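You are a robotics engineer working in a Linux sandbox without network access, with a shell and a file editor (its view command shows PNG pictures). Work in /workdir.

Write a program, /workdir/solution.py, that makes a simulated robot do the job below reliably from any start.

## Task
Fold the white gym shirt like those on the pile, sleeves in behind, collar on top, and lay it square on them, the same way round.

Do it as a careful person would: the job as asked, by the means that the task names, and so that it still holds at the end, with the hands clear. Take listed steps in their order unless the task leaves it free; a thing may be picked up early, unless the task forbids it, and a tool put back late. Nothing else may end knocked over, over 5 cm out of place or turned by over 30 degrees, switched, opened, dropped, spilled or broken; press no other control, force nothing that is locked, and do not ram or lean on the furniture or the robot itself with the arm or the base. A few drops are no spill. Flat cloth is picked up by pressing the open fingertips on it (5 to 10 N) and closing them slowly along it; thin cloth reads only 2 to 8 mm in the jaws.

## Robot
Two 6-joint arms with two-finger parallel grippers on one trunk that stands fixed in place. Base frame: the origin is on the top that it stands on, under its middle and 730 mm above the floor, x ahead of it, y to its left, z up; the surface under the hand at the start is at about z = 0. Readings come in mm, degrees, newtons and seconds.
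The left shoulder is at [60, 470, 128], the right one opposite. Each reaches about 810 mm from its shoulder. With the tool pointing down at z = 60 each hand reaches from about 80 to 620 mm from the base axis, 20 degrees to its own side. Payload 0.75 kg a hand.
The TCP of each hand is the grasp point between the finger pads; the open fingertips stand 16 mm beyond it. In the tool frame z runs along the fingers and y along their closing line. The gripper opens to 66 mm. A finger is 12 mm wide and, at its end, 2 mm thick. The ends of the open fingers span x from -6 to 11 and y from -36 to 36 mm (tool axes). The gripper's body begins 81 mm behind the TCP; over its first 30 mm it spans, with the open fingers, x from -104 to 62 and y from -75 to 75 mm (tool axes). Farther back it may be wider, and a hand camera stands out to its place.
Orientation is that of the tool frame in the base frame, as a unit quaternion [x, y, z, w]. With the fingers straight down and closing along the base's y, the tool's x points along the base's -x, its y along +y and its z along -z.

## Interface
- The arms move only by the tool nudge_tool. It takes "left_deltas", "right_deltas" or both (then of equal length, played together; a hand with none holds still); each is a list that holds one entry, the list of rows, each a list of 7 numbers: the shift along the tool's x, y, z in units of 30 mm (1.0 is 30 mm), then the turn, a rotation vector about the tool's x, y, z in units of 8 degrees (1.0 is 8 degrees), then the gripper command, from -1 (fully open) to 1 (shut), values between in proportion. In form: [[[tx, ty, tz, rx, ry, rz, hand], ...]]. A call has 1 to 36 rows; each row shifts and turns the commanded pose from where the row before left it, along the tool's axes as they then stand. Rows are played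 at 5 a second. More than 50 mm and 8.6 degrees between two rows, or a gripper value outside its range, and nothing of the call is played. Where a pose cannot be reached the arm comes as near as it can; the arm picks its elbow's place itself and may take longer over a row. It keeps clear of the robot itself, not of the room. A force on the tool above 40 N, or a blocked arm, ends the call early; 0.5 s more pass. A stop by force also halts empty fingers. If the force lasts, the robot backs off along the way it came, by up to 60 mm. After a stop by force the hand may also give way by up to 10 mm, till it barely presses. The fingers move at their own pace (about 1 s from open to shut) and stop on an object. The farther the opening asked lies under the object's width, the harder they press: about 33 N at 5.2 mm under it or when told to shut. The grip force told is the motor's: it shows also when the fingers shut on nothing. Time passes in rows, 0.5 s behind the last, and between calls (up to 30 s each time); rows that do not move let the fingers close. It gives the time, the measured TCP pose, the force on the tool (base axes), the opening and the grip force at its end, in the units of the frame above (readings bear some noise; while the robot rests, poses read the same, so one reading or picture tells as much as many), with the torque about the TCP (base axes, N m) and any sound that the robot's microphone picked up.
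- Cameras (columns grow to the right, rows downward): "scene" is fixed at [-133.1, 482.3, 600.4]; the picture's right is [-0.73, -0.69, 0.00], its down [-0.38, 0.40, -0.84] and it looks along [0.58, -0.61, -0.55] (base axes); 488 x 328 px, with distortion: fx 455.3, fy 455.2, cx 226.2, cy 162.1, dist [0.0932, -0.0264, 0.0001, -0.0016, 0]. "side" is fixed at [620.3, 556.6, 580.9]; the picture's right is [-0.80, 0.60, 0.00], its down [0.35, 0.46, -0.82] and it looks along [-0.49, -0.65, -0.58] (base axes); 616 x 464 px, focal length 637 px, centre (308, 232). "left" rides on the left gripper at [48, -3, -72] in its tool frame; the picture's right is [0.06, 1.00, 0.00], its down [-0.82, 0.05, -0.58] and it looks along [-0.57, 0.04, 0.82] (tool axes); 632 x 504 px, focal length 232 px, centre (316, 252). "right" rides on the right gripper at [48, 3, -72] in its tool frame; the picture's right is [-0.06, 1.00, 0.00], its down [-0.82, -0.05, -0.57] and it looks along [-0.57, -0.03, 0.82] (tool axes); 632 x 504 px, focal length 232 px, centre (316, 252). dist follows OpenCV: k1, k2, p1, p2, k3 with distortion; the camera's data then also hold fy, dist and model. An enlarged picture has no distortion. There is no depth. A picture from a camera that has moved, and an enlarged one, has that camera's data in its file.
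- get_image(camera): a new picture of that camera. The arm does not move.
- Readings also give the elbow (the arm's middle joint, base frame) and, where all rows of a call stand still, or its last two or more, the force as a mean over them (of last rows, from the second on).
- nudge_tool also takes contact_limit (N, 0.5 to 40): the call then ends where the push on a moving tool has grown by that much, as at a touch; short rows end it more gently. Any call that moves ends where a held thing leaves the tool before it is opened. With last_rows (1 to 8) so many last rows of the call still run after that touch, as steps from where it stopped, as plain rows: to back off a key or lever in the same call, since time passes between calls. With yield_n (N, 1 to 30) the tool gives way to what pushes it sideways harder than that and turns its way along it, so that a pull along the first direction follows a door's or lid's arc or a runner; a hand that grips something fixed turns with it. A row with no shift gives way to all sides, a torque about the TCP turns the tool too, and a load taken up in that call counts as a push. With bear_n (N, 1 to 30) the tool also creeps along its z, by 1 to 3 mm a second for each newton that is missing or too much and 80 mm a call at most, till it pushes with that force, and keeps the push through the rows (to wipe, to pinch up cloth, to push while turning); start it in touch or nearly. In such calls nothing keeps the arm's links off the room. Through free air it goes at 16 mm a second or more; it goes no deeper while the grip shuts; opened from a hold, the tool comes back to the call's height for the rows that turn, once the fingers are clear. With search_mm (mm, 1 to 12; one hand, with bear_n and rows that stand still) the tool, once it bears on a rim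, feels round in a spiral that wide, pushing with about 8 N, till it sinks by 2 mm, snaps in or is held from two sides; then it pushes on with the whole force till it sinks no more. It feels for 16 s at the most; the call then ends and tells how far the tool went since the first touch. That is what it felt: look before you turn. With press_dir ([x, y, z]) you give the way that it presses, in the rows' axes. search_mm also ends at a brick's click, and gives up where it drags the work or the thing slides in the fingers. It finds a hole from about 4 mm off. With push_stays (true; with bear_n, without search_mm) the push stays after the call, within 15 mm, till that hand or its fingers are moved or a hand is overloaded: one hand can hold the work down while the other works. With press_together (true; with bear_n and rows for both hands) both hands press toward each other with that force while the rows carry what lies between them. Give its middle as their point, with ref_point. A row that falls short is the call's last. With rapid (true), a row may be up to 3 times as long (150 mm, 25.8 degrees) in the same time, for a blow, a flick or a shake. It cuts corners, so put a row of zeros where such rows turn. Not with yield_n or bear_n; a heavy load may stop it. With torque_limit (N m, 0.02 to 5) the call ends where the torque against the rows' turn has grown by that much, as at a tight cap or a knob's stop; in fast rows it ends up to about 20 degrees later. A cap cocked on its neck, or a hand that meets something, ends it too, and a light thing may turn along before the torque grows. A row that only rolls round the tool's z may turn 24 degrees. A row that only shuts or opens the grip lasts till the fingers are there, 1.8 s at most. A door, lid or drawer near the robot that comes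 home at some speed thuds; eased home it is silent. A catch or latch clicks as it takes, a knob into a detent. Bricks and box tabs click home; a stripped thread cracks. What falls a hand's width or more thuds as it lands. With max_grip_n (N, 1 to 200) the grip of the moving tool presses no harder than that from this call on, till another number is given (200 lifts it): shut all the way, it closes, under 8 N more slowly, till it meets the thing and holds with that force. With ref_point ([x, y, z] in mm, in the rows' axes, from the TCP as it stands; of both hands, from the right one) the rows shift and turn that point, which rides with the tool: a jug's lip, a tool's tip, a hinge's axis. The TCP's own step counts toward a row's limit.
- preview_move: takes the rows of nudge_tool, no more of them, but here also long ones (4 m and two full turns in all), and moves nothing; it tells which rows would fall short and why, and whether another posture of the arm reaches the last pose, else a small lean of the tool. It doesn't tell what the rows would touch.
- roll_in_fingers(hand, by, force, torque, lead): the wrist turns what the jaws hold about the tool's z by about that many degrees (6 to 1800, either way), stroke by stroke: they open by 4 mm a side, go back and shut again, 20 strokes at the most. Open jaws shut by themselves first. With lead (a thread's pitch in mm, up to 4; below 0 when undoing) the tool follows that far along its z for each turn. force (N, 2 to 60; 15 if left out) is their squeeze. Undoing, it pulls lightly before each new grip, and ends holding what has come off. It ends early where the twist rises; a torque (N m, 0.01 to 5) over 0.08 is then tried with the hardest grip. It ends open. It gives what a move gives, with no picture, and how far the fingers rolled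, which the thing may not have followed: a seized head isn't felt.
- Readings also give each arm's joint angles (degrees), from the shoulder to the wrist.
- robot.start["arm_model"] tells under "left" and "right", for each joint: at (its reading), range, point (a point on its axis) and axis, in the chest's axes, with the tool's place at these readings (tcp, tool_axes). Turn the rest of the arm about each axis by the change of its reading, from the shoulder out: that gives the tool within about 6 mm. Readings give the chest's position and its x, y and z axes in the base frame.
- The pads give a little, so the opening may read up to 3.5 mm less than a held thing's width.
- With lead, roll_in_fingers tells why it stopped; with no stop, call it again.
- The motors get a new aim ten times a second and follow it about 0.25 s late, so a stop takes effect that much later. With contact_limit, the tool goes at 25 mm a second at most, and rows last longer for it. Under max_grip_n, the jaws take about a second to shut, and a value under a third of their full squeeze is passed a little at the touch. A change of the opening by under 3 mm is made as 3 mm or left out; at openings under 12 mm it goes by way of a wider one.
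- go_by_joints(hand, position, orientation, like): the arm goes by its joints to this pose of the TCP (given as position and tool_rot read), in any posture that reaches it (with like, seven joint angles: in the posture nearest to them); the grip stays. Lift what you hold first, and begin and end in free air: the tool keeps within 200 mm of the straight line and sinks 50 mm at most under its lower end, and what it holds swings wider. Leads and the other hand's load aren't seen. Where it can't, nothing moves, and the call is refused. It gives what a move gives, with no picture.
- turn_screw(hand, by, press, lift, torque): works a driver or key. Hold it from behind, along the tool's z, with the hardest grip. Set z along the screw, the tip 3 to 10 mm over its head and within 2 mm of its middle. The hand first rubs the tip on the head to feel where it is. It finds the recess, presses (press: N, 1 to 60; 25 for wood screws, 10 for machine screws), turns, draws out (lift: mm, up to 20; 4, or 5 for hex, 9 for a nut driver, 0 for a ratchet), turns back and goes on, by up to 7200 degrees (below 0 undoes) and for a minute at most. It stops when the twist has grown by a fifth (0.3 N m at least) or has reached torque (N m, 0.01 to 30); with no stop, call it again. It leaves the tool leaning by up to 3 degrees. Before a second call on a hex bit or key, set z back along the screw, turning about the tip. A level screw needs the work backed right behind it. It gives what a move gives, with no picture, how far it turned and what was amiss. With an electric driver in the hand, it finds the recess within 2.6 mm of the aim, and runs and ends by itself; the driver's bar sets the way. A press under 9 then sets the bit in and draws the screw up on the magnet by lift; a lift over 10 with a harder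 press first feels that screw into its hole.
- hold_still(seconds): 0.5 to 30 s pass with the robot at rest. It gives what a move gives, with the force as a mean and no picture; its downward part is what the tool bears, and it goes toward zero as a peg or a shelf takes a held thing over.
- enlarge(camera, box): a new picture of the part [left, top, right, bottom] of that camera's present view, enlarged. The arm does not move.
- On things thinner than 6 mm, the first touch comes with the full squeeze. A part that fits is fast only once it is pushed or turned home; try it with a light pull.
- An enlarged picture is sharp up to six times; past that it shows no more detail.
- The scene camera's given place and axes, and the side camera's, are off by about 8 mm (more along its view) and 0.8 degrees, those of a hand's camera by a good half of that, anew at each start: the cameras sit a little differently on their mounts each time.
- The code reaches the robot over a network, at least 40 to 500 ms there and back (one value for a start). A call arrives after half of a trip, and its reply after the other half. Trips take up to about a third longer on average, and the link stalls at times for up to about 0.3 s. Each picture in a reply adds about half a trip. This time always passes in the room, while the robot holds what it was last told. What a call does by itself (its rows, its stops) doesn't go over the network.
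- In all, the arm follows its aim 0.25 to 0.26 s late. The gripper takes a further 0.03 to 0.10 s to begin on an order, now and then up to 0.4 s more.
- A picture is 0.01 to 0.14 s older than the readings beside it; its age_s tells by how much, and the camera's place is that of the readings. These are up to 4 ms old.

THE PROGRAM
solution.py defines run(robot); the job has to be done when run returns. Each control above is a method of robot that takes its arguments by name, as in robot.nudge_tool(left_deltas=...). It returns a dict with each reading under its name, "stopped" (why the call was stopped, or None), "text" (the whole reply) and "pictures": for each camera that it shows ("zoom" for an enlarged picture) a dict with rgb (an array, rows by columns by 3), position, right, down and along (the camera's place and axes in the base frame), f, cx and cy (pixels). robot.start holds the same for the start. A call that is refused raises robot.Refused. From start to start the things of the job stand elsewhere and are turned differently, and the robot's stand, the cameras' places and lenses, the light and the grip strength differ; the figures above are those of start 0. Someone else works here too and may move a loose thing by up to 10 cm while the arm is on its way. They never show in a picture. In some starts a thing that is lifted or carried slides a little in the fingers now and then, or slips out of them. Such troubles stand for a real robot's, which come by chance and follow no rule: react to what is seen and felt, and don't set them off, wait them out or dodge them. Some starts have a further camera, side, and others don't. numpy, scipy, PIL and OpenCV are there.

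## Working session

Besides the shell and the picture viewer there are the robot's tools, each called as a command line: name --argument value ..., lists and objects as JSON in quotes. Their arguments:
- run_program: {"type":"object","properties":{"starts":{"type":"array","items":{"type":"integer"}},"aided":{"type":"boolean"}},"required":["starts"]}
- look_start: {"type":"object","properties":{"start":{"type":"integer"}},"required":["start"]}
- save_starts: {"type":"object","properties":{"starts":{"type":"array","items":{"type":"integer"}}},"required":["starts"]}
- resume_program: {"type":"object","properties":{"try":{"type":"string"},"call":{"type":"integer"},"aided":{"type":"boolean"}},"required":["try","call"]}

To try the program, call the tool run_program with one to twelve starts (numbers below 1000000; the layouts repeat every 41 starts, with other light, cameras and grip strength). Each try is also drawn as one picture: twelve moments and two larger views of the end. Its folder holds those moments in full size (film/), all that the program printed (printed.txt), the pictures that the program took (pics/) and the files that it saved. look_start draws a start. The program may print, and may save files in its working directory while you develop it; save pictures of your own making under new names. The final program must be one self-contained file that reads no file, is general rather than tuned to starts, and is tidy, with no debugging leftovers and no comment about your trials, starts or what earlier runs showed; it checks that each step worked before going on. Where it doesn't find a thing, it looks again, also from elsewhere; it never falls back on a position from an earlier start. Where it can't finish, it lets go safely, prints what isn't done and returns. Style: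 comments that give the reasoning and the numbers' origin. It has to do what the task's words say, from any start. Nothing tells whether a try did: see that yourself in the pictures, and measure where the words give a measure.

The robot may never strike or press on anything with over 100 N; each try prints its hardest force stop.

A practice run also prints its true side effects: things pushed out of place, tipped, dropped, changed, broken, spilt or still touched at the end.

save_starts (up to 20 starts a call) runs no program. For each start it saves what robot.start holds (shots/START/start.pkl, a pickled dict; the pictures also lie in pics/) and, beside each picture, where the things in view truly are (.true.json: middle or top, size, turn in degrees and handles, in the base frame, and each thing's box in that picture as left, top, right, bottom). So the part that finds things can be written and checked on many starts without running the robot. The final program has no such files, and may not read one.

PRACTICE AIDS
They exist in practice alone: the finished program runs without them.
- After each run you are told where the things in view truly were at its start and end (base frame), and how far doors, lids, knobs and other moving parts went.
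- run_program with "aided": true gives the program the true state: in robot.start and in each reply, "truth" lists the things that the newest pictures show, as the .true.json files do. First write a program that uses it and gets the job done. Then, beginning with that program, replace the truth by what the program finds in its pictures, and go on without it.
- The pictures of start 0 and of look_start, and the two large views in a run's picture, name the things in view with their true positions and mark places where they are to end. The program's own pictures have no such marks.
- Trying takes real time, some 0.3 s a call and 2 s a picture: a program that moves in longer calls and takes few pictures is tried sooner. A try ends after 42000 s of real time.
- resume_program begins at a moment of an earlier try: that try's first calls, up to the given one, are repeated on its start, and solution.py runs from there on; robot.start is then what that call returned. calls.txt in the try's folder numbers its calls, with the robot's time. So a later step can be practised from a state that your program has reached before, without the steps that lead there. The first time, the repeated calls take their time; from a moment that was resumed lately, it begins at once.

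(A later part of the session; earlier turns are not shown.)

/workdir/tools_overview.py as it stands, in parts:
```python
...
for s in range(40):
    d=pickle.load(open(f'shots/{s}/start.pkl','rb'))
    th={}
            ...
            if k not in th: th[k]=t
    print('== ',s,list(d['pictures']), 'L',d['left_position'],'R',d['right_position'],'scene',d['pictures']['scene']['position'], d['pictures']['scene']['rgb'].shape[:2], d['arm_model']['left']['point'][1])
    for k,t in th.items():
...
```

```bash
cd /workdir; mkdir -p v; cat > mont.py <<'E'
import sys, pickle, numpy as np, cv2
def mont(ims, cols, w):
    out=[]
    for im in ims:
        h=int(im.shape[0]*w/im.shape[1]); out.append(cv2.resize(im,(w,h),interpolation=cv2.INTER_AREA))
    H=max(o.shape[0] for o in out)
    out=[cv2.copyMakeBorder(o,0,H-o.shape[0],0,0,cv2.BORDER_CONSTANT) for o in out]
    while len(out)%cols: out.append(np.zeros_like(out[0]))
    return np.vstack([np.hstack(out[i:i+cols]) for i in range(0,len(out),cols)])
if __name__=='__main__':
    for cam in ['scene','side','right','left']:
        for b in range(2):
            ims=[]
            for s in range(20*b,20*b+20):
                d=pickle.load(open(f'shots/{s}/start.pkl','rb'))
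                im=d['pictures'][cam]['rgb'][:,:,::-1].copy()
                cv2.putText(im,str(s),(5,30),0,1,(0,0,255),2)
                ims.append(im)
            cv2.imwrite(f'v/m_{cam}{b}.png',mont(ims,5,380))
E
python3 mont.py
```

```text
(no output)
```

View /workdir/v/m_scene0.png

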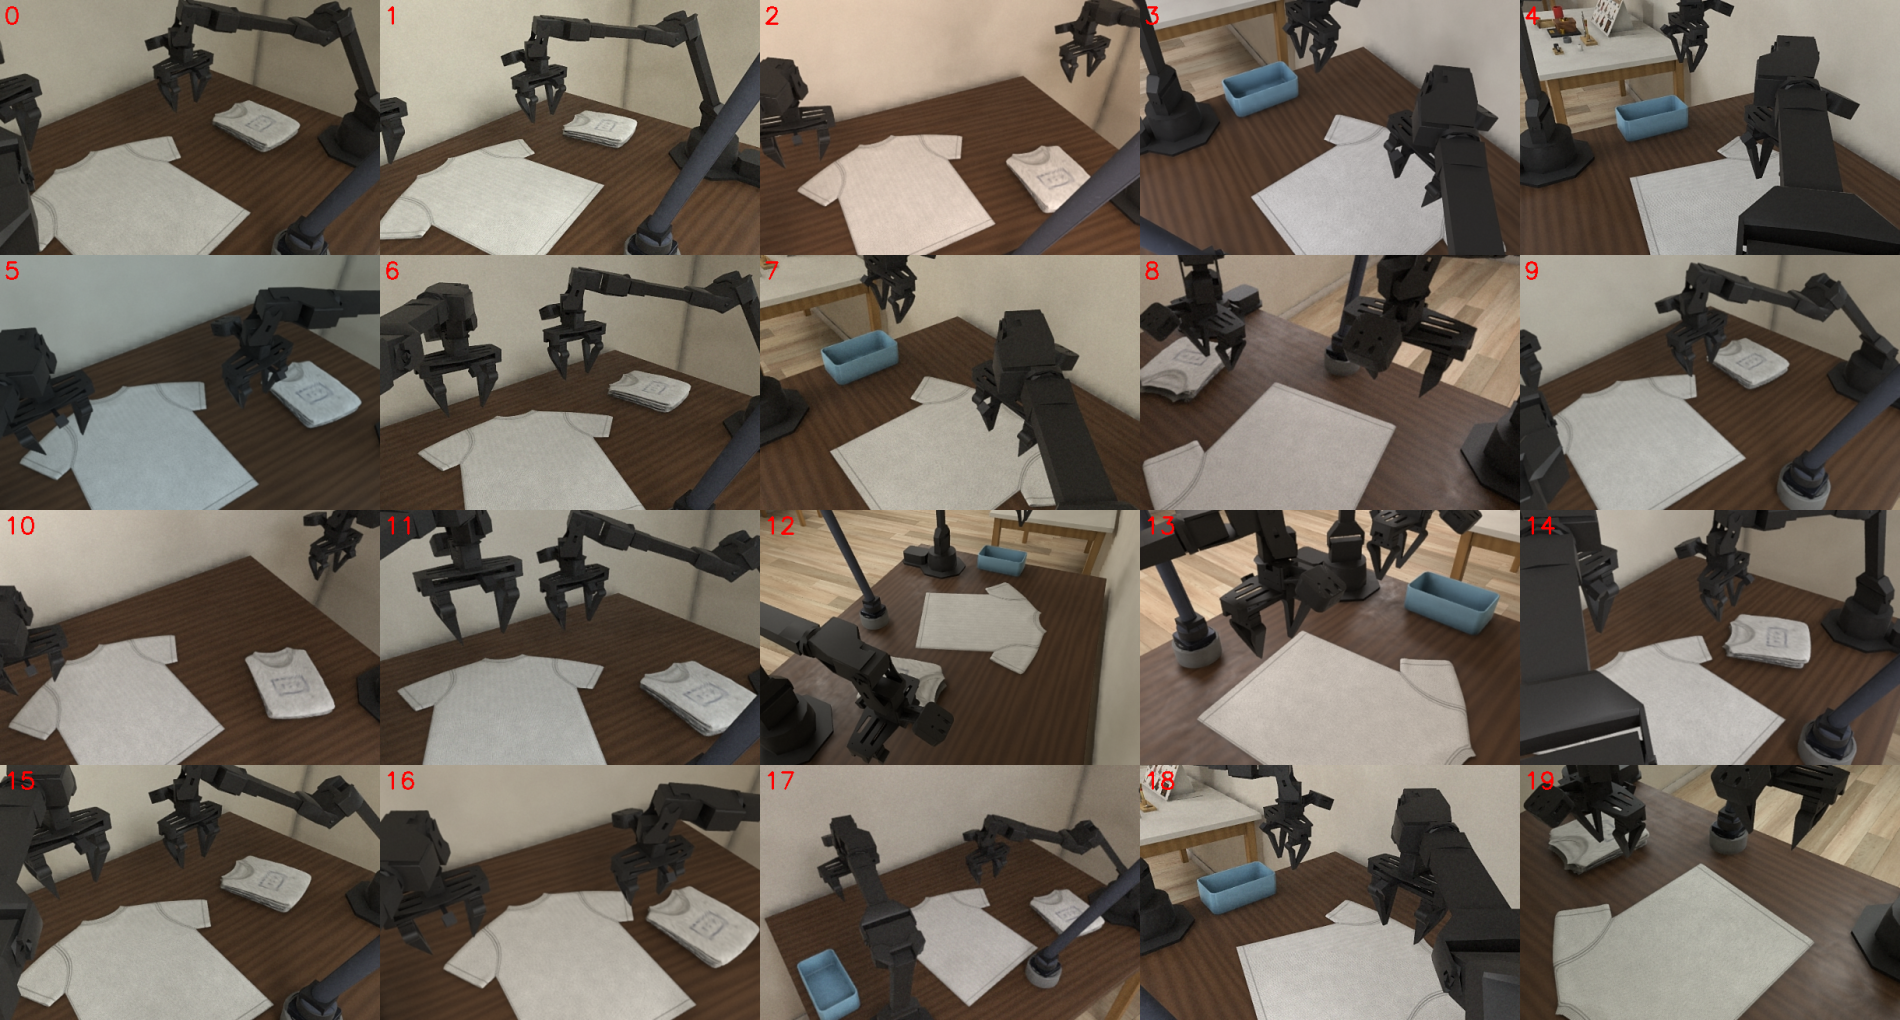

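View /workdir/v/m_side0.png

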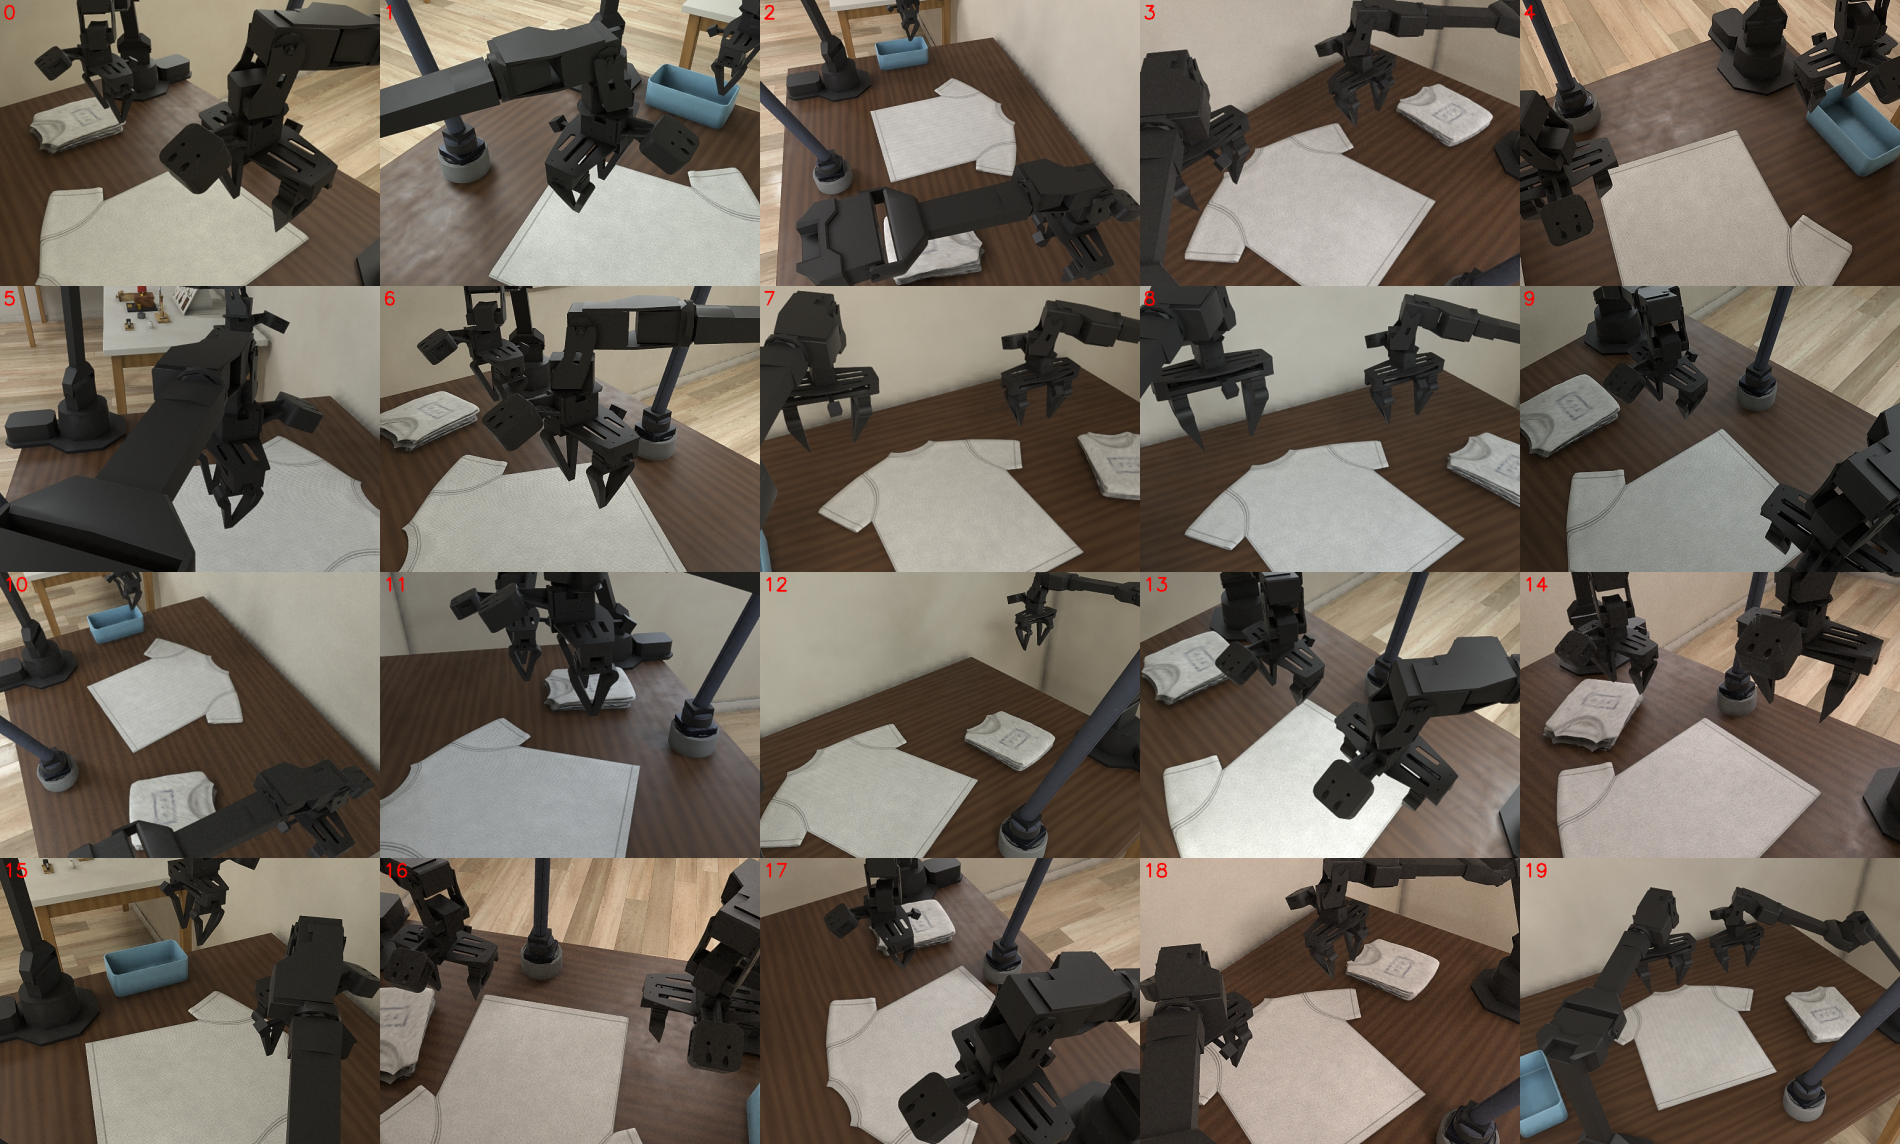

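View /workdir/v/m_right0.png

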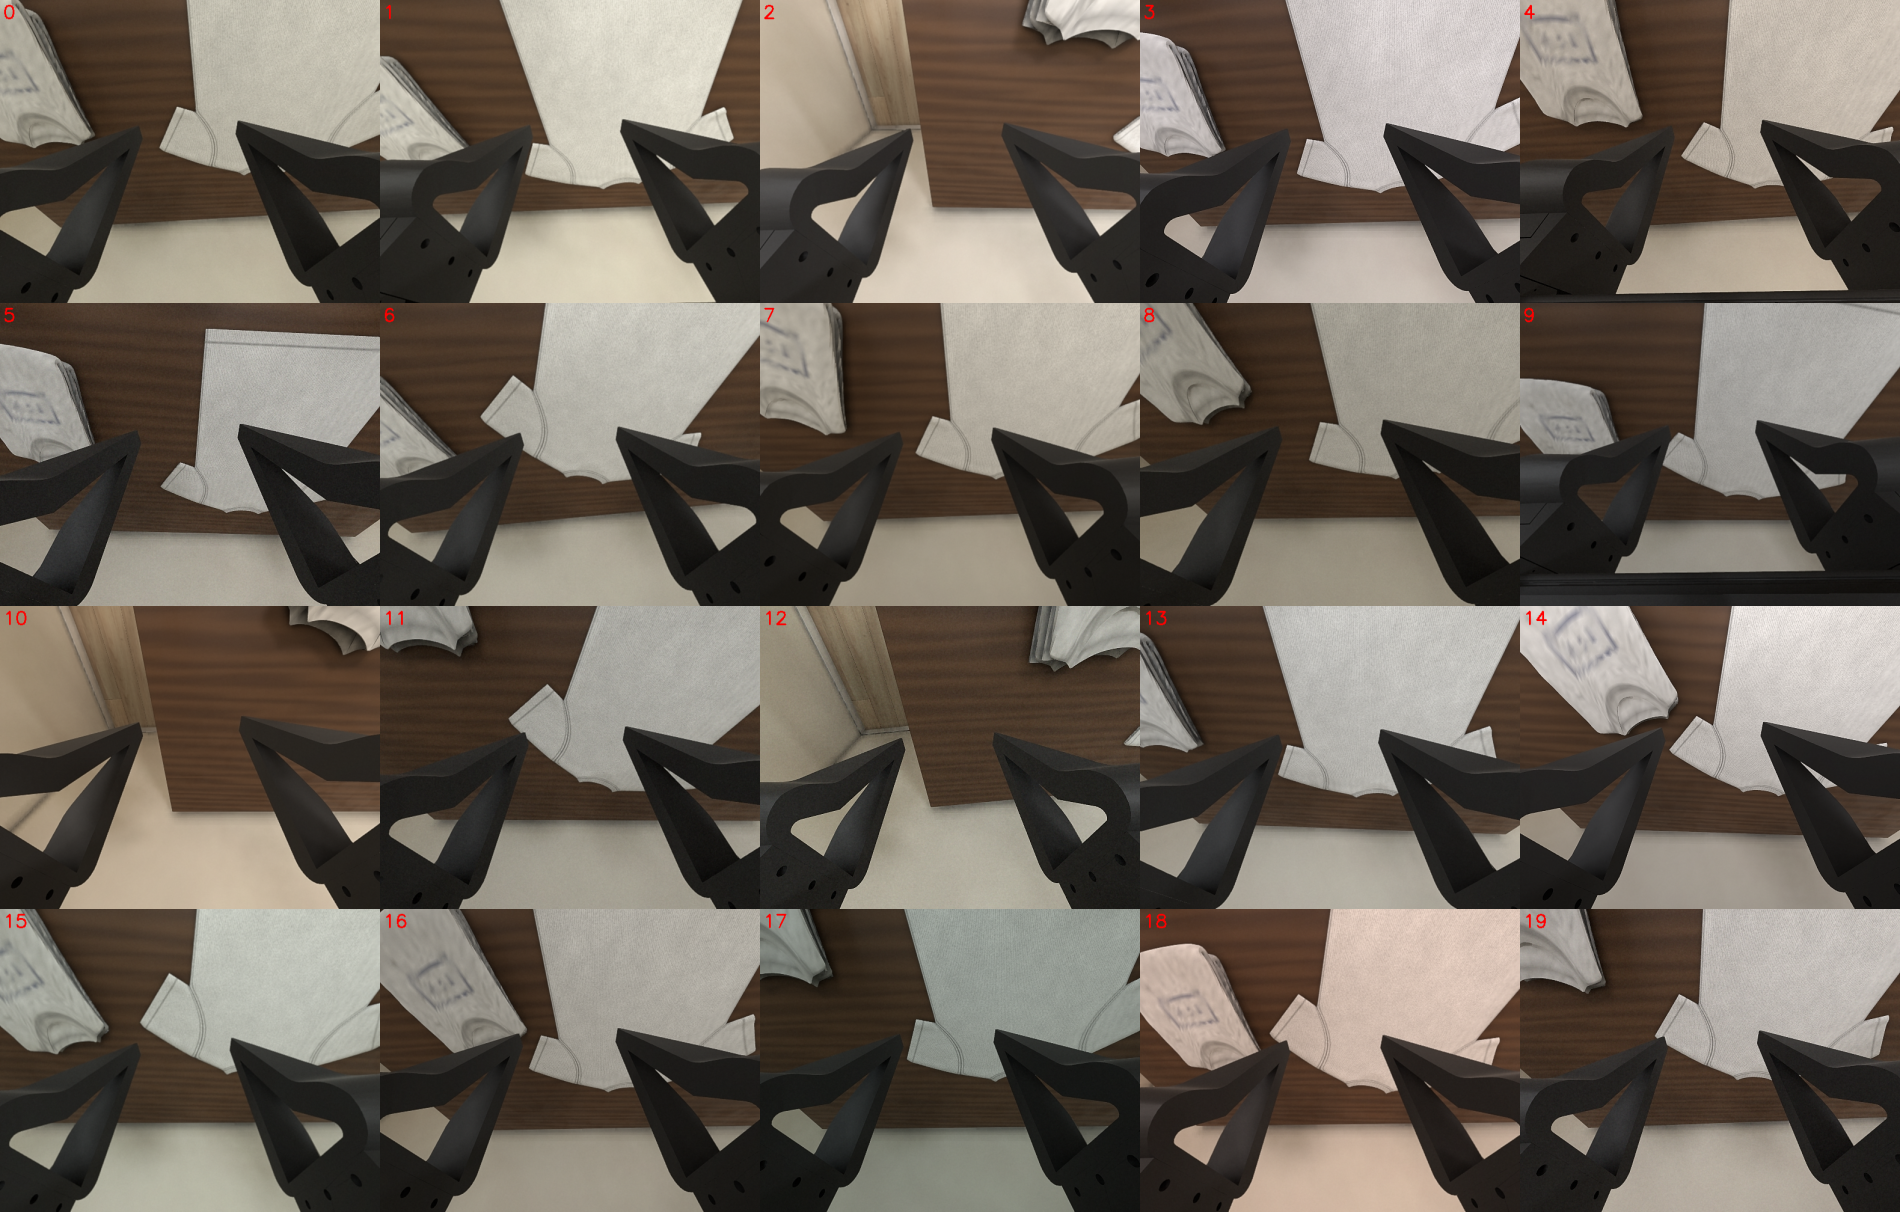

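```bash
cd /workdir; cat > solution.py <<'E'
import numpy as np, pickle, time
from scipy.spatial.transform import Rotation as Rot
def show(r):
    print(r['text']); print('keys', [k for k in r], 'pics', list(r.get('pictures',{})))
def run(robot):
    print(dir(robot))
    print(robot.start.get('truth'))
    r=robot.enlarge(camera='scene', box=[260,110,400,210]); show(r)
    r=robot.nudge_tool(right_deltas=[[[0,0,0,0,0,0,-1]]*2]); show(r)
    r=robot.nudge_tool(right_deltas=[[[0,0,0,0,0,0,-1]]*2]); show(r)
    r=robot.nudge_tool(right_deltas=[[[0,-1,0,0,0,0,-1]]*6]); show(r)
    r=robot.nudge_tool(right_deltas=[[[0,0,0,0,0,0,-1]]*2]); show(r)
    r=robot.nudge_tool(right_deltas=[[[0,0,0,0,0,0,-1]]*2]); show(r)
    r=robot.nudge_tool(right_deltas=[[[0,-1,0,0,0,0,-1]]*3]); show(r)
    r=robot.nudge_tool(right_deltas=[[[1,0,0,0,0,0,-1]]*3]); show(r)
    r=robot.nudge_tool(right_deltas=[[[0,0,-1,0,0,0,-1]]*3]); show(r)
    r=robot.get_image(camera='right'); show(r)
    r=robot.preview_move(right_deltas=[[[0,0,9,0,0,0,-1],[-10,10,0,0,0,0,-1],[0,10,0,0,0,0,-1]]]); show(r)
    r=robot.hold_still(seconds=1); show(r)
E
```

```text
(no output)
```

run_program --starts '[0]' --aided true

```text
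start 0: the program ran to its end; ended at 11 s after 12 calls; force stops 0; side effects: none; picture: runs/004_start0/film.png
truly, at the start (base frame, mm): white gym shirt middle [366.0, 122.0, 2.0], its own corners (two of the hem, then the upper outer ends) [[137.0, -47.0, 2.0], [133.0, 286.0, 2.0], [478.0, 376.0, 3.0], [484.0, -129.0, 3.0]], the middle of its top edge [569.0, 125.0, 2.0], 100% lying open; peg basket middle [362.0, 520.0, 35.0], turned -90.0 degrees; folded gym shirt middle [324.0, -340.0, 31.0], turned -93.0 degrees; folded gym shirt middle [334.0, -351.0, 10.0], turned -95.0 degrees
truly, at the end (base frame, mm): white gym shirt middle [366.0, 122.0, 2.0], its own corners (two of the hem, then the upper outer ends) [[137.0, -47.0, 2.0], [133.0, 286.0, 2.0], [478.0, 376.0, 3.0], [484.0, -129.0, 3.0]], the middle of its top edge [569.0, 125.0, 2.0], 100% lying open; folded gym shirt middle [324.0, -340.0, 31.0], turned -93.0 degrees; folded gym shirt middle [334.0, -351.0, 10.0], turned -95.0 degrees; peg basket middle [362.0, 520.0, 35.0], turned -90.0 degrees
left_finger_force: 0.0
left_joint angles: [23.3, -4.4, 0.0, 87.9, -0.1, 97.0, 23.1]
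left_elbow: [93.2, 456.1, 431.9]
right_position: [257.5, -325.8, 298.3]
right_tool_rot: [0.0, 1.0, 0.003, -0.002]
right_ft_force: [-2.9, -2.1, -3.9]
right_moment: [0.11, -0.1, 0.02]
right_grip_width: 66.1
right_finger_force: 0.0
right_joint angles: [35.8, -20.1, 0.0, 97.0, 0.4, 103.2, 35.9]
right_elbow: [22.1, -498.1, 429.9]
right joints allow a turn about the tool's z of: [140.0, -210.0]
chest position: [0.2, -0.0, 128.2]
chest axes: [[1.0, 0.0, 0.0], [0.0, 1.0, 0.0], [0.0, 0.0, 1.0]]
keys ['stopped', 'text', 't', 'left_position', 'left_tool_rot', 'left_ft_force', 'left_moment', 'left_grip_width', 'left_finger_force', 'left_joint angles', 'left_elbow', 'right_position', 'right_tool_rot', 'right_ft_force', 'right_moment', 'right_grip_width', 'right_finger_force', 'right_joint angles', 'right_elbow', "right joints allow a turn about the tool's z of", 'chest position', 'chest axes', 'truth', 'pictures'] pics []
taken
keys ['stopped', 'text', 'taken', 'truth', 'pictures'] pics ['right']
right hand would fall short: row 2, 3 (row 2: the arm is stretched; short by 73.0 mm and 0.0 degrees; no clear posture reaches the last pose from here)
keys ['stopped', 'text', 'right hand would fall short', 'truth', 'pictures'] pics []
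t: 10.8
left_position: [365.8, 338.6, 265.6]
left_tool_rot: [0.002, 1.0, 0.002, -0.003]
left_ft_force: [0.6, -0.5, 0.6]
left_mean force: [0.45, -0.07, 0.6]
left_moment: [0.0, 0.05, 0.02]
left_grip_width: 66.1
left_finger_force: 0.1
left_joint angles: [23.3, -4.4, 0.0, 87.9, -0.2, 97.0, 23.1]
left_elbow: [93.2, 456.1, 431.9]
right_position: [257.4, -325.7, 300.4]
right_tool_rot: [0.0, 1.0, 0.003, -0.002]
right_ft_force: [-2.9, -1.9, -3.9]
right_mean force: [-2.26, -2.28, -4.08]
right_moment: [0.11, -0.12, 0.02]
right_grip_width: 66.1
right_finger_force: 0.1
right_joint angles: [35.9, -20.1, 0.0, 96.7, 0.4, 103.4, 35.9]
right_elbow: [22.1, -498.1, 429.9]
chest position: [0.2, -0.0, 128.2]
chest axes: [[1.0, 0.0, 0.0], [0.0, 1.0, 0.0], [0.0, 0.0, 1.0]]
keys ['stopped', 'text', 't', 'left_position', 'left_tool_rot', 'left_ft_force', 'left_mean force', 'left_moment', 'left_grip_width', 'left_finger_force', 'left_joint angles', 'left_elbow', 'right_position', 'right_tool_rot', 'right_ft_force', 'right_mean force', 'right_moment', 'right_grip_width', 'right_finger_force', 'right_joint angles', 'right_elbow', 'chest position', 'chest axes', 'truth', 'pictures'] pics []
```

```bash
cd /workdir; ls -R runs/004_start0; cat runs/004_start0/calls.txt; grep -v -e '^left' -e chest -e elbow runs/004_start0/printed.txt | cut -c1-400
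```

```text
runs/004_start0:
calls.txt
film
film.png
pics
printed.txt
solution.py

runs/004_start0/film:
00_0s.png
01_0s.png
02_6s.png
03_6s.png
04_6s.png
05_6s.png
06_11s.png
07_11s.png
08_11s.png
09_11s.png
10_11s.png
11_11s.png

runs/004_start0/pics:
000_left.json
000_left.png
000_right.json
000_right.png
000_scene.json
000_scene.png
000_side.json
000_side.png
001_zoom.json
001_zoom.png
011_right.json
011_right.png
1 0.1 s enlarge
2 1.1 s nudge_tool
3 2.0 s nudge_tool
4 3.8 s nudge_tool
5 4.8 s nudge_tool
6 5.7 s nudge_tool
7 6.9 s nudge_tool
8 8.0 s nudge_tool
9 9.2 s nudge_tool
10 9.2 s get_image
11 9.3 s preview_move
12 10.8 s hold_still
['Refused', '__class__', '__delattr__', '__dict__', '__dir__', '__doc__', '__eq__', '__firstlineno__', '__format__', '__ge__', '__getattr__', '__getattribute__', '__getstate__', '__gt__', '__hash__', '__init__', '__init_subclass__', '__le__', '__lt__', '__module__', '__ne__', '__new__', '__reduce__', '__reduce_ex__', '__repr__', '__setattr__', '__sizeof__', '__static_attributes__', '__str__', '__s
[{'name': 'white gym shirt', 'centre': [366.0, 122.0, 2.0], 'corners': [[478.0, 376.0, 3.0], [133.0, 286.0, 2.0], [137.0, -47.0, 2.0], [484.0, -129.0, 3.0]], 'top_z': 8.0, 'own_corners': [[137.0, -47.0, 2.0], [133.0, 286.0, 2.0], [478.0, 376.0, 3.0], [484.0, -129.0, 3.0]], 'lies_open': 1.0, 'neck': [569.0, 125.0, 2.0]}, {'name': 'peg basket', 'centre': [362.0, 520.0, 35.0], 'size': [110.0, 200.0, 
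3.28 times; it has an f, cx and cy of its own
keys ['stopped', 'text', '3.28 times; it has an f, cx and cy of its own', 'truth', 'pictures'] pics ['zoom']
t: 1.1
right_position: [349.1, -55.2, 205.5]
right_tool_rot: [-0.001, 1.0, -0.006, -0.005]
right_ft_force: [4.4, 5.7, 3.4]
right_mean force: [3.78, 5.06, 3.28]
right_moment: [-0.15, 0.05, 0.01]
right_grip_width: 66.1
right_finger_force: 0.1
right_joint angles: [55.1, 33.4, 0.0, 45.1, 0.1, 102.4, 55.0]
right joints allow a turn about the tool's z of: [120.0, -230.0]
t: 2.0
right_position: [349.1, -55.3, 205.4]
right_tool_rot: [-0.001, 1.0, -0.006, -0.005]
right_ft_force: [3.4, 5.1, 2.6]
right_mean force: [3.46, 5.14, 3.17]
right_moment: [-0.12, 0.01, -0.01]
right_grip_width: 66.1
right_finger_force: 0.1
right_joint angles: [55.1, 33.4, 0.0, 45.2, 0.2, 102.4, 55.0]
right joints allow a turn about the tool's z of: [120.0, -230.0]
t: 3.8
right_position: [352.1, -235.1, 201.7]
right_tool_rot: [-0.001, 1.0, -0.006, -0.012]
right_ft_force: [5.5, 4.3, 2.1]
right_moment: [-0.1, 0.08, -0.02]
right_grip_width: 66.1
right_finger_force: 0.1
right_joint angles: [38.7, 4.1, 0.0, 90.0, 0.3, 87.4, 38.5]
right joints allow a turn about the tool's z of: [130.0, -210.0]
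t: 4.8
right_position: [351.9, -236.2, 200.9]
right_tool_rot: [-0.001, 1.0, -0.007, -0.012]
right_ft_force: [5.3, 4.8, 1.8]
right_mean force: [5.43, 4.56, 2.06]
right_moment: [-0.13, 0.1, 0.0]
right_grip_width: 66.1
right_finger_force: 0.1
right_joint angles: [38.6, 4.0, 0.0, 90.3, 0.3, 87.3, 38.4]
right joints allow a turn about the tool's z of: [130.0, -210.0]
t: 5.7
right_position: [351.8, -236.3, 200.9]
right_tool_rot: [-0.001, 1.0, -0.007, -0.012]
right_ft_force: [5.3, 4.2, 2.5]
right_mean force: [5.21, 4.45, 2.3]
right_moment: [-0.16, 0.1, 0.03]
right_grip_width: 66.1
right_finger_force: 0.1
right_joint angles: [38.6, 4.0, 0.0, 90.3, 0.3, 87.3, 38.4]
right joints allow a turn about the tool's z of: [130.0, -210.0]
t: 6.9
right_position: [353.1, -323.3, 205.4]
right_tool_rot: [0.0, 1.0, -0.003, -0.012]
right_ft_force: [5.9, 4.0, 2.1]
right_moment: [-0.08, 0.12, 0.0]
right_grip_width: 66.1
right_finger_force: 0.0
right_joint angles: [26.3, -4.8, 0.0, 100.0, 0.4, 86.3, 26.3]
right joints allow a turn about the tool's z of: [150.0, -200.0]
t: 8.0
right_position: [264.9, -324.7, 208.0]
right_tool_rot: [0.0, 1.0, 0.0, -0.005]
right_ft_force: [3.6, 2.1, 1.2]
right_moment: [0.14, -0.1, -0.01]
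right_grip_width: 66.1
right_finger_force: 0.0
right_joint angles: [35.0, -19.9, 0.0, 114.2, 0.4, 86.2, 35.0]
right joints allow a turn about the tool's z of: [140.0, -210.0]
t: 9.2
right_position: [257.5, -325.8, 298.3]
right_tool_rot: [0.0, 1.0, 0.003, -0.002]
right_ft_force: [-2.9, -2.1, -3.9]
right_moment: [0.11, -0.1, 0.02]
right_grip_width: 66.1
right_finger_force: 0.0
right_joint angles: [35.8, -20.1, 0.0, 97.0, 0.4, 103.2, 35.9]
right joints allow a turn about the tool's z of: [140.0, -210.0]
taken
keys ['stopped', 'text', 'taken', 'truth', 'pictures'] pics ['right']
right hand would fall short: row 2, 3 (row 2: the arm is stretched; short by 73.0 mm and 0.0 degrees; no clear posture reaches the last pose from here)
keys ['stopped', 'text', 'right hand would fall short', 'truth', 'pictures'] pics []
t: 10.8
right_position: [257.4, -325.7, 300.4]
right_tool_rot: [0.0, 1.0, 0.003, -0.002]
right_ft_force: [-2.9, -1.9, -3.9]
right_mean force: [-2.26, -2.28, -4.08]
right_moment: [0.11, -0.12, 0.02]
right_grip_width: 66.1
right_finger_force: 0.1
right_joint angles: [35.9, -20.1, 0.0, 96.7, 0.4, 103.4, 35.9]
```

View /workdir/runs/004_start0/film.png

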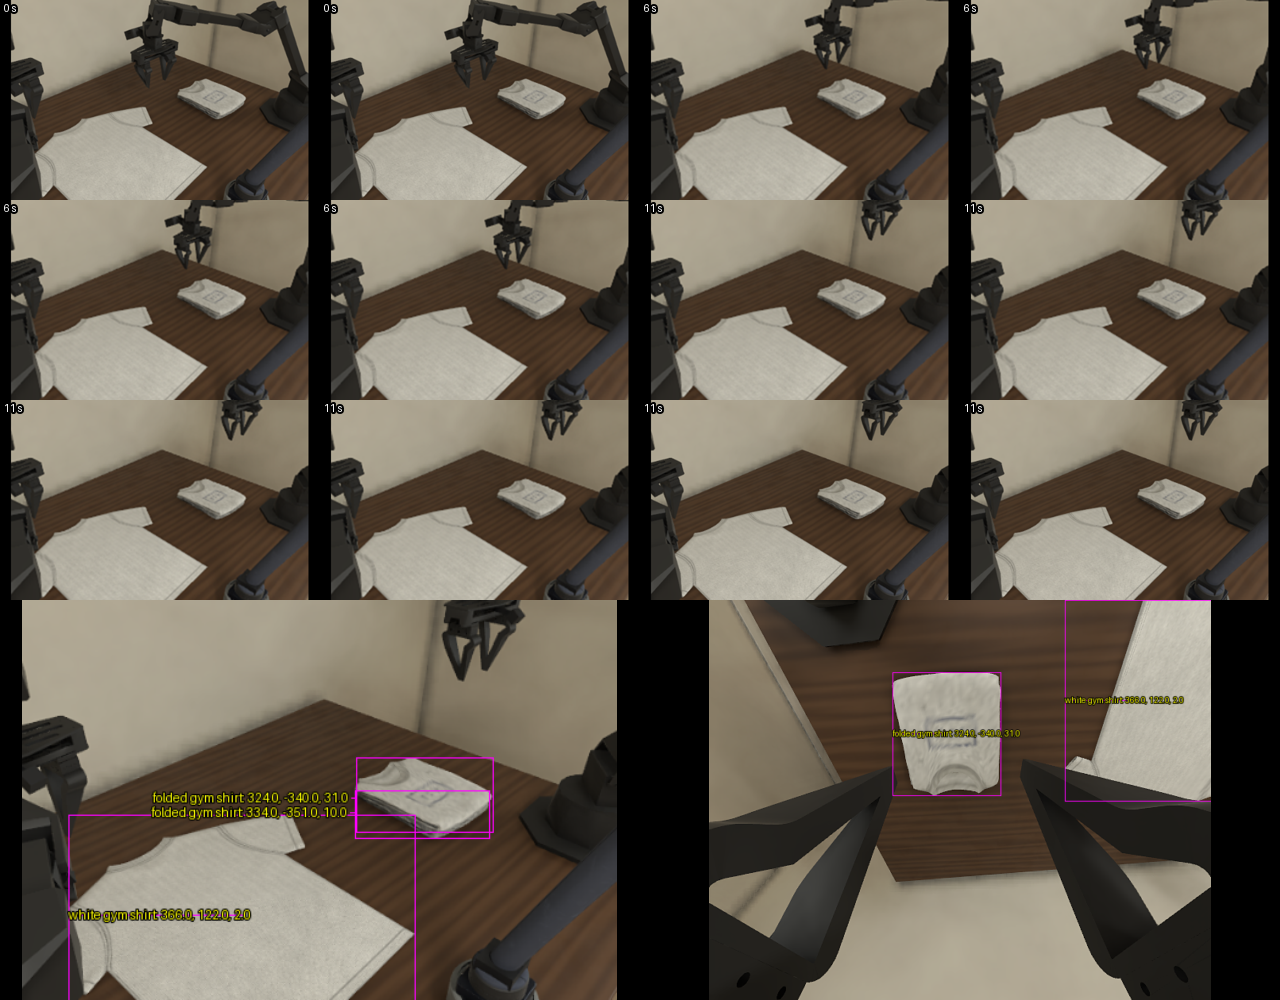

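```bash
cd /workdir; cat > lib0.py <<'E'
import numpy as np, cv2, pickle, time
from scipy.spatial.transform import Rotation as Rot
HANDS=('left','right')
def unit(v):
    v=np.asarray(v,float); return v/np.linalg.norm(v)
def rz(deg): return Rot.from_euler('z',deg,degrees=True).as_matrix()
def ry(deg): return Rot.from_euler('y',deg,degrees=True).as_matrix()
def rx(deg): return Rot.from_euler('x',deg,degrees=True).as_matrix()
DOWN=np.diag([-1.,1.,-1.])
def ori(yaw,lean=0.,roll=0.):
    """yaw 0: closing along base y, camera looks to +x. lean>0: fingers point toward yaw dir."""
    return rz(yaw)@ry(-lean)@rx(roll)@DOWN
def grip(mm): return float(np.clip(1-2*mm/66.,-1,1))
class Bot:
    def __init__(s,robot):
        s.r=robot; s.last=robot.start; s.cmd={}; s.g={}
        for h in HANDS:
            s.cmd[h]=s.pose(h); s.g[h]=-1. if s.last[h+'_grip_width']>60 else (1. if s.last[h+'_finger_force']>5 else grip(s.last[h+'_grip_width']))
    def pose(s,h):
        return np.array(s.last[h+'_position'],float),Rot.from_quat(s.last[h+'_tool_rot']).as_matrix()
    def brief(s,tag,hs=HANDS):
        r=s.last
        for h in hs:
            p,R=s.pose(h); cp,cR=s.cmd[h]
            print('%s %s t=%.1f p=%s err=%s rot=%s F=%s w=%.1f ff=%.1f'%(tag,h[0],r['t'],np.round(p,1),np.round(p-cp,1),np.round(Rot.from_matrix(R@cR.T).as_rotvec(degrees=True),1),r.get(h+'_mean force',r[h+'_ft_force']),r[h+'_grip_width'],r[h+'_finger_force']), 'STOP '+str(r['stopped']) if r['stopped'] else '')
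    def play(s,paths,**kw):
        """paths: hand -> list of (p,R,g)"""
        n=max(len(v) for v in paths.values())
        paths={h:list(v)+[v[-1]]*(n-len(v)) for h,v in paths.items()}
        for i0 in range(0,n,36):
            args={}
            for h,v in paths.items():
                p,R=s.cmd[h]; rows=[]
                for q,Q,g in v[i0:i0+36]:
                    rows.append([*map(float,R.T@(q-p)/30),*map(float,Rot.from_matrix(R.T@Q).as_rotvec(degrees=True)/8),float(g)])
                    p,R=np.array(q,float),Q
                s.cmd[h]=(p,R); s.g[h]=g; args[h+'_deltas']=[rows]
            s.last=s.r.nudge_tool(**args,**kw)
            if s.last['stopped']: break
        return s.last
    def line(s,h,p=None,R=None,g=None,step=30,n=None,frm=None):
        p0,R0,g0=frm if frm else (*s.cmd[h],s.g[h])
        p=p0 if p is None else np.array(p,float); R=R0 if R is None else R; g=g0 if g is None else g
        rv=Rot.from_matrix(R0.T@R).as_rotvec()
        n=n or s.nrows(h,p,R,step,frm)
        return [(p0+(p-p0)*k/n,R0@Rot.from_rotvec(rv*k/n).as_matrix(),g0+(g-g0)*k/n) for k in range(1,n+1)]
    def nrows(s,h,p,R,step,frm=None):
        p0,R0=frm[:2] if frm else s.cmd[h]
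        return int(max(1,np.ceil(np.linalg.norm(np.array(p)-p0)/step),np.ceil(np.degrees(Rot.from_matrix(R0.T@R).magnitude())/8)))
    def go(s,h,p=None,R=None,g=None,step=30,n=None,**kw):
        return s.play({h:s.line(h,p,R,g,step,n)},**kw)
    def go2(s,tg,step=30,n=None,**kw):
        n=n or max(s.nrows(h,t[0],t[1] if t[1] is not None else s.cmd[h][1],step) for h,t in tg.items())
        return s.play({h:s.line(h,*t,n=n) for h,t in tg.items()},**kw)
    def pic(s,cam):
        r=s.r.get_image(camera=cam); s.truth=r.get('truth'); return r['pictures'][cam]
    def shirt(s):
        for t in s.truth or []:
            if t['name'].startswith('white'): return {k:t[k] for k in t if k not in('name','box','corners')}
E
cat > mk.sh <<'E'
#!/bin/bash
cat "$@" > /workdir/solution.py
E
chmod +x mk.sh
cat > e1.py <<'E'
def run(robot):
    b=Bot(robot); h='left'
    b.go('right',[300,-250,250],ori(0)); b.brief('r',['right'])
    for i in range(12):
        b.go('right',b.cmd['right'][0]+[1,0,0]); b.brief('tiny',['right'])
    b.go(h,[160,255,100],ori(0),grip(40)); b.brief('above',[h])
    b.go(h,[160,255,40],step=15); b.brief('above',[h])
    b.pic('left')
    for z in (30,24,20,16,12,8,4,0):
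        b.go(h,[160,255,z],n=3); b.brief('down',[h])
    b.pic('left')
    b.go(h,g=1,n=12); b.brief('shut',[h])
    b.pic('left')
    b.go(h,[160,255,60],step=8); b.brief('up',[h])
    b.pic('left'); b.pic('side');print(b.shirt())
    b.go(h,[160,200,120],step=15); b.brief('up',[h])
    b.pic('left'); b.pic('side');b.pic('scene');print(b.shirt())
    b.go(h,[160,130,40],step=15); b.brief('up',[h])
    b.go(h,g=grip(40),n=5)
    b.go(h,[200,200,250],step=20); b.brief('up',[h])
    b.pic('left'); b.pic('side');b.pic('scene');print(b.shirt())
E
./mk.sh lib0.py e1.py
```

```text
(no output)
```

run_program --starts '[0]' --aided true

```text
start 0: the program ran to its end; ended at 42 s after 40 calls; force stops 1, the hardest at 50 N; side effects: none; picture: runs/005_start0/film.png
truly, at the start (base frame, mm): white gym shirt middle [366.0, 122.0, 2.0], its own corners (two of the hem, then the upper outer ends) [[137.0, -47.0, 2.0], [133.0, 286.0, 2.0], [478.0, 376.0, 3.0], [484.0, -129.0, 3.0]], the middle of its top edge [569.0, 125.0, 2.0], 100% lying open; peg basket middle [362.0, 520.0, 35.0], turned -90.0 degrees; folded gym shirt middle [324.0, -340.0, 31.0], turned -93.0 degrees; folded gym shirt middle [334.0, -351.0, 10.0], turned -95.0 degrees
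truly, at the end (base frame, mm): white gym shirt middle [339.0, 124.0, 4.0], its own corners (two of the hem, then the upper outer ends) [[109.0, -24.0, 2.0], [135.0, 157.0, 19.0], [407.0, 365.0, 2.0], [457.0, -113.0, 2.0]], the middle of its top edge [541.0, 141.0, 2.0], 88% lying open; folded gym shirt middle [324.0, -340.0, 31.0], turned -93.0 degrees; folded gym shirt middle [334.0, -351.0, 10.0], turned -95.0 degrees; peg basket middle [362.0, 520.0, 35.0], turned -90.0 degrees
3] rot=[ 0.5 -0.3 -0.2] F=[-4.6, -3.3, -3.7] w=66.1 ff=0.0 
above l t=14.2 p=[162.1 255.7 101.8] err=[2.1 0.7 1.8] rot=[ 0.2 -0.7  0.1] F=[1.8, -0.5, -0.4] w=39.1 ff=0.0 
above l t=15.6 p=[164.  252.9  45. ] err=[ 4.  -2.1  5. ] rot=[-0.2 -0.9  0.1] F=[1.3, -0.1, 3.2] w=39.1 ff=0.0 
down l t=16.8 p=[163.1 253.5  33.9] err=[ 3.1 -1.5  3.9] rot=[-0.1 -0.9  0.1] F=[0.1, -0.8, 3.6] w=39.1 ff=0.0 
down l t=18.0 p=[163.1 253.5  28.5] err=[ 3.1 -1.5  4.5] rot=[-0.2 -0.9  0.1] F=[0.4, -1.3, 3.4] w=39.1 ff=0.1 
down l t=19.1 p=[163.  254.1  23.9] err=[ 3.  -0.9  3.9] rot=[-0.2 -0.9  0.1] F=[0.5, -0.3, 2.7] w=39.1 ff=0.0 
down l t=20.3 p=[163.2 253.7  19.8] err=[ 3.2 -1.3  3.8] rot=[-0.1 -0.9  0.1] F=[1.0, -0.1, 2.6] w=39.1 ff=0.1 
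down l t=21.4 p=[163.4 253.6  16.9] err=[ 3.4 -1.4  4.9] rot=[-0.2 -0.9  0.1] F=[0.0, -0.3, 5.2] w=39.1 ff=0.0 
down l t=22.6 p=[164.2 251.5  16. ] err=[ 4.2 -3.5  8. ] rot=[-0.8 -1.3  0.2] F=[-1.4, 4.9, 27.1] w=39.4 ff=0.5 
down l t=24.0 p=[164.4 251.1  16.4] err=[ 4.4 -3.9 12.4] rot=[-0.9 -1.4  0.3] F=[-0.3, 1.9, 7.8] w=39.4 ff=0.3 STOP stopped in row 3 (left hand): the force on the tool passed its limit at 50 N (the readings are from after the stop); the commanded pose is now the measured one
down l t=25.2 p=[165.1 250.3  16.8] err=[ 5.1 -4.7 16.8] rot=[-1.1 -1.5  0.2] F=[-1.7, 3.5, 13.1] w=39.4 ff=0.4 
shut l t=30.8 p=[166.  248.2  16.2] err=[ 6.  -6.8 16.2] rot=[-1.8 -1.7  0.3] F=[-0.43, 0.67, 11.92] w=3.2 ff=33.4 
up l t=33.0 p=[161.4 254.1  66. ] err=[ 1.4 -0.9  6. ] rot=[ 0.1 -0.9  0.3] F=[0.1, -1.3, -4.6] w=3.2 ff=32.9 
{'centre': [350.0, 135.0, 6.0], 'top_z': 69.0, 'own_corners': [[112.0, -19.0, 2.0], [136.0, 265.0, 43.0], [466.0, 382.0, 2.0], [455.0, -119.0, 3.0]], 'lies_open': 1.0, 'neck': [553.0, 130.0, 2.0]}
up l t=35.0 p=[161.  200.6 131.5] err=[ 1.   0.6 11.5] rot=[-1.1 -1.3  0.3] F=[0.0, 4.6, -2.5] w=3.2 ff=33.3 
{'centre': [339.0, 128.0, 16.0], 'top_z': 135.0, 'own_corners': [[110.0, -23.0, 2.0], [136.0, 213.0, 109.0], [412.0, 368.0, 1.0], [457.0, -113.0, 2.0]], 'lies_open': 0.91, 'neck': [541.0, 141.0, 2.0]}
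up l t=37.3 p=[163.5 131.   55.2] err=[ 3.5  1.  15.2] rot=[-0.7 -1.1  0.3] F=[-0.5, 4.2, 0.1] w=3.2 ff=33.2 
up l t=42.1 p=[200.6 197.4 253.5] err=[ 0.6 -2.6  3.5] rot=[ 0.3 -0.6  0.5] F=[0.3, -0.6, -3.8] w=39.7 ff=0.1 
{'centre': [339.0, 124.0, 4.0], 'top_z': 30.0, 'own_corners': [[109.0, -24.0, 2.0], [135.0, 157.0, 19.0], [407.0, 365.0, 2.0], [457.0, -113.0, 2.0]], 'lies_open': 0.88, 'neck': [541.0, 141.0, 2.0]}
```

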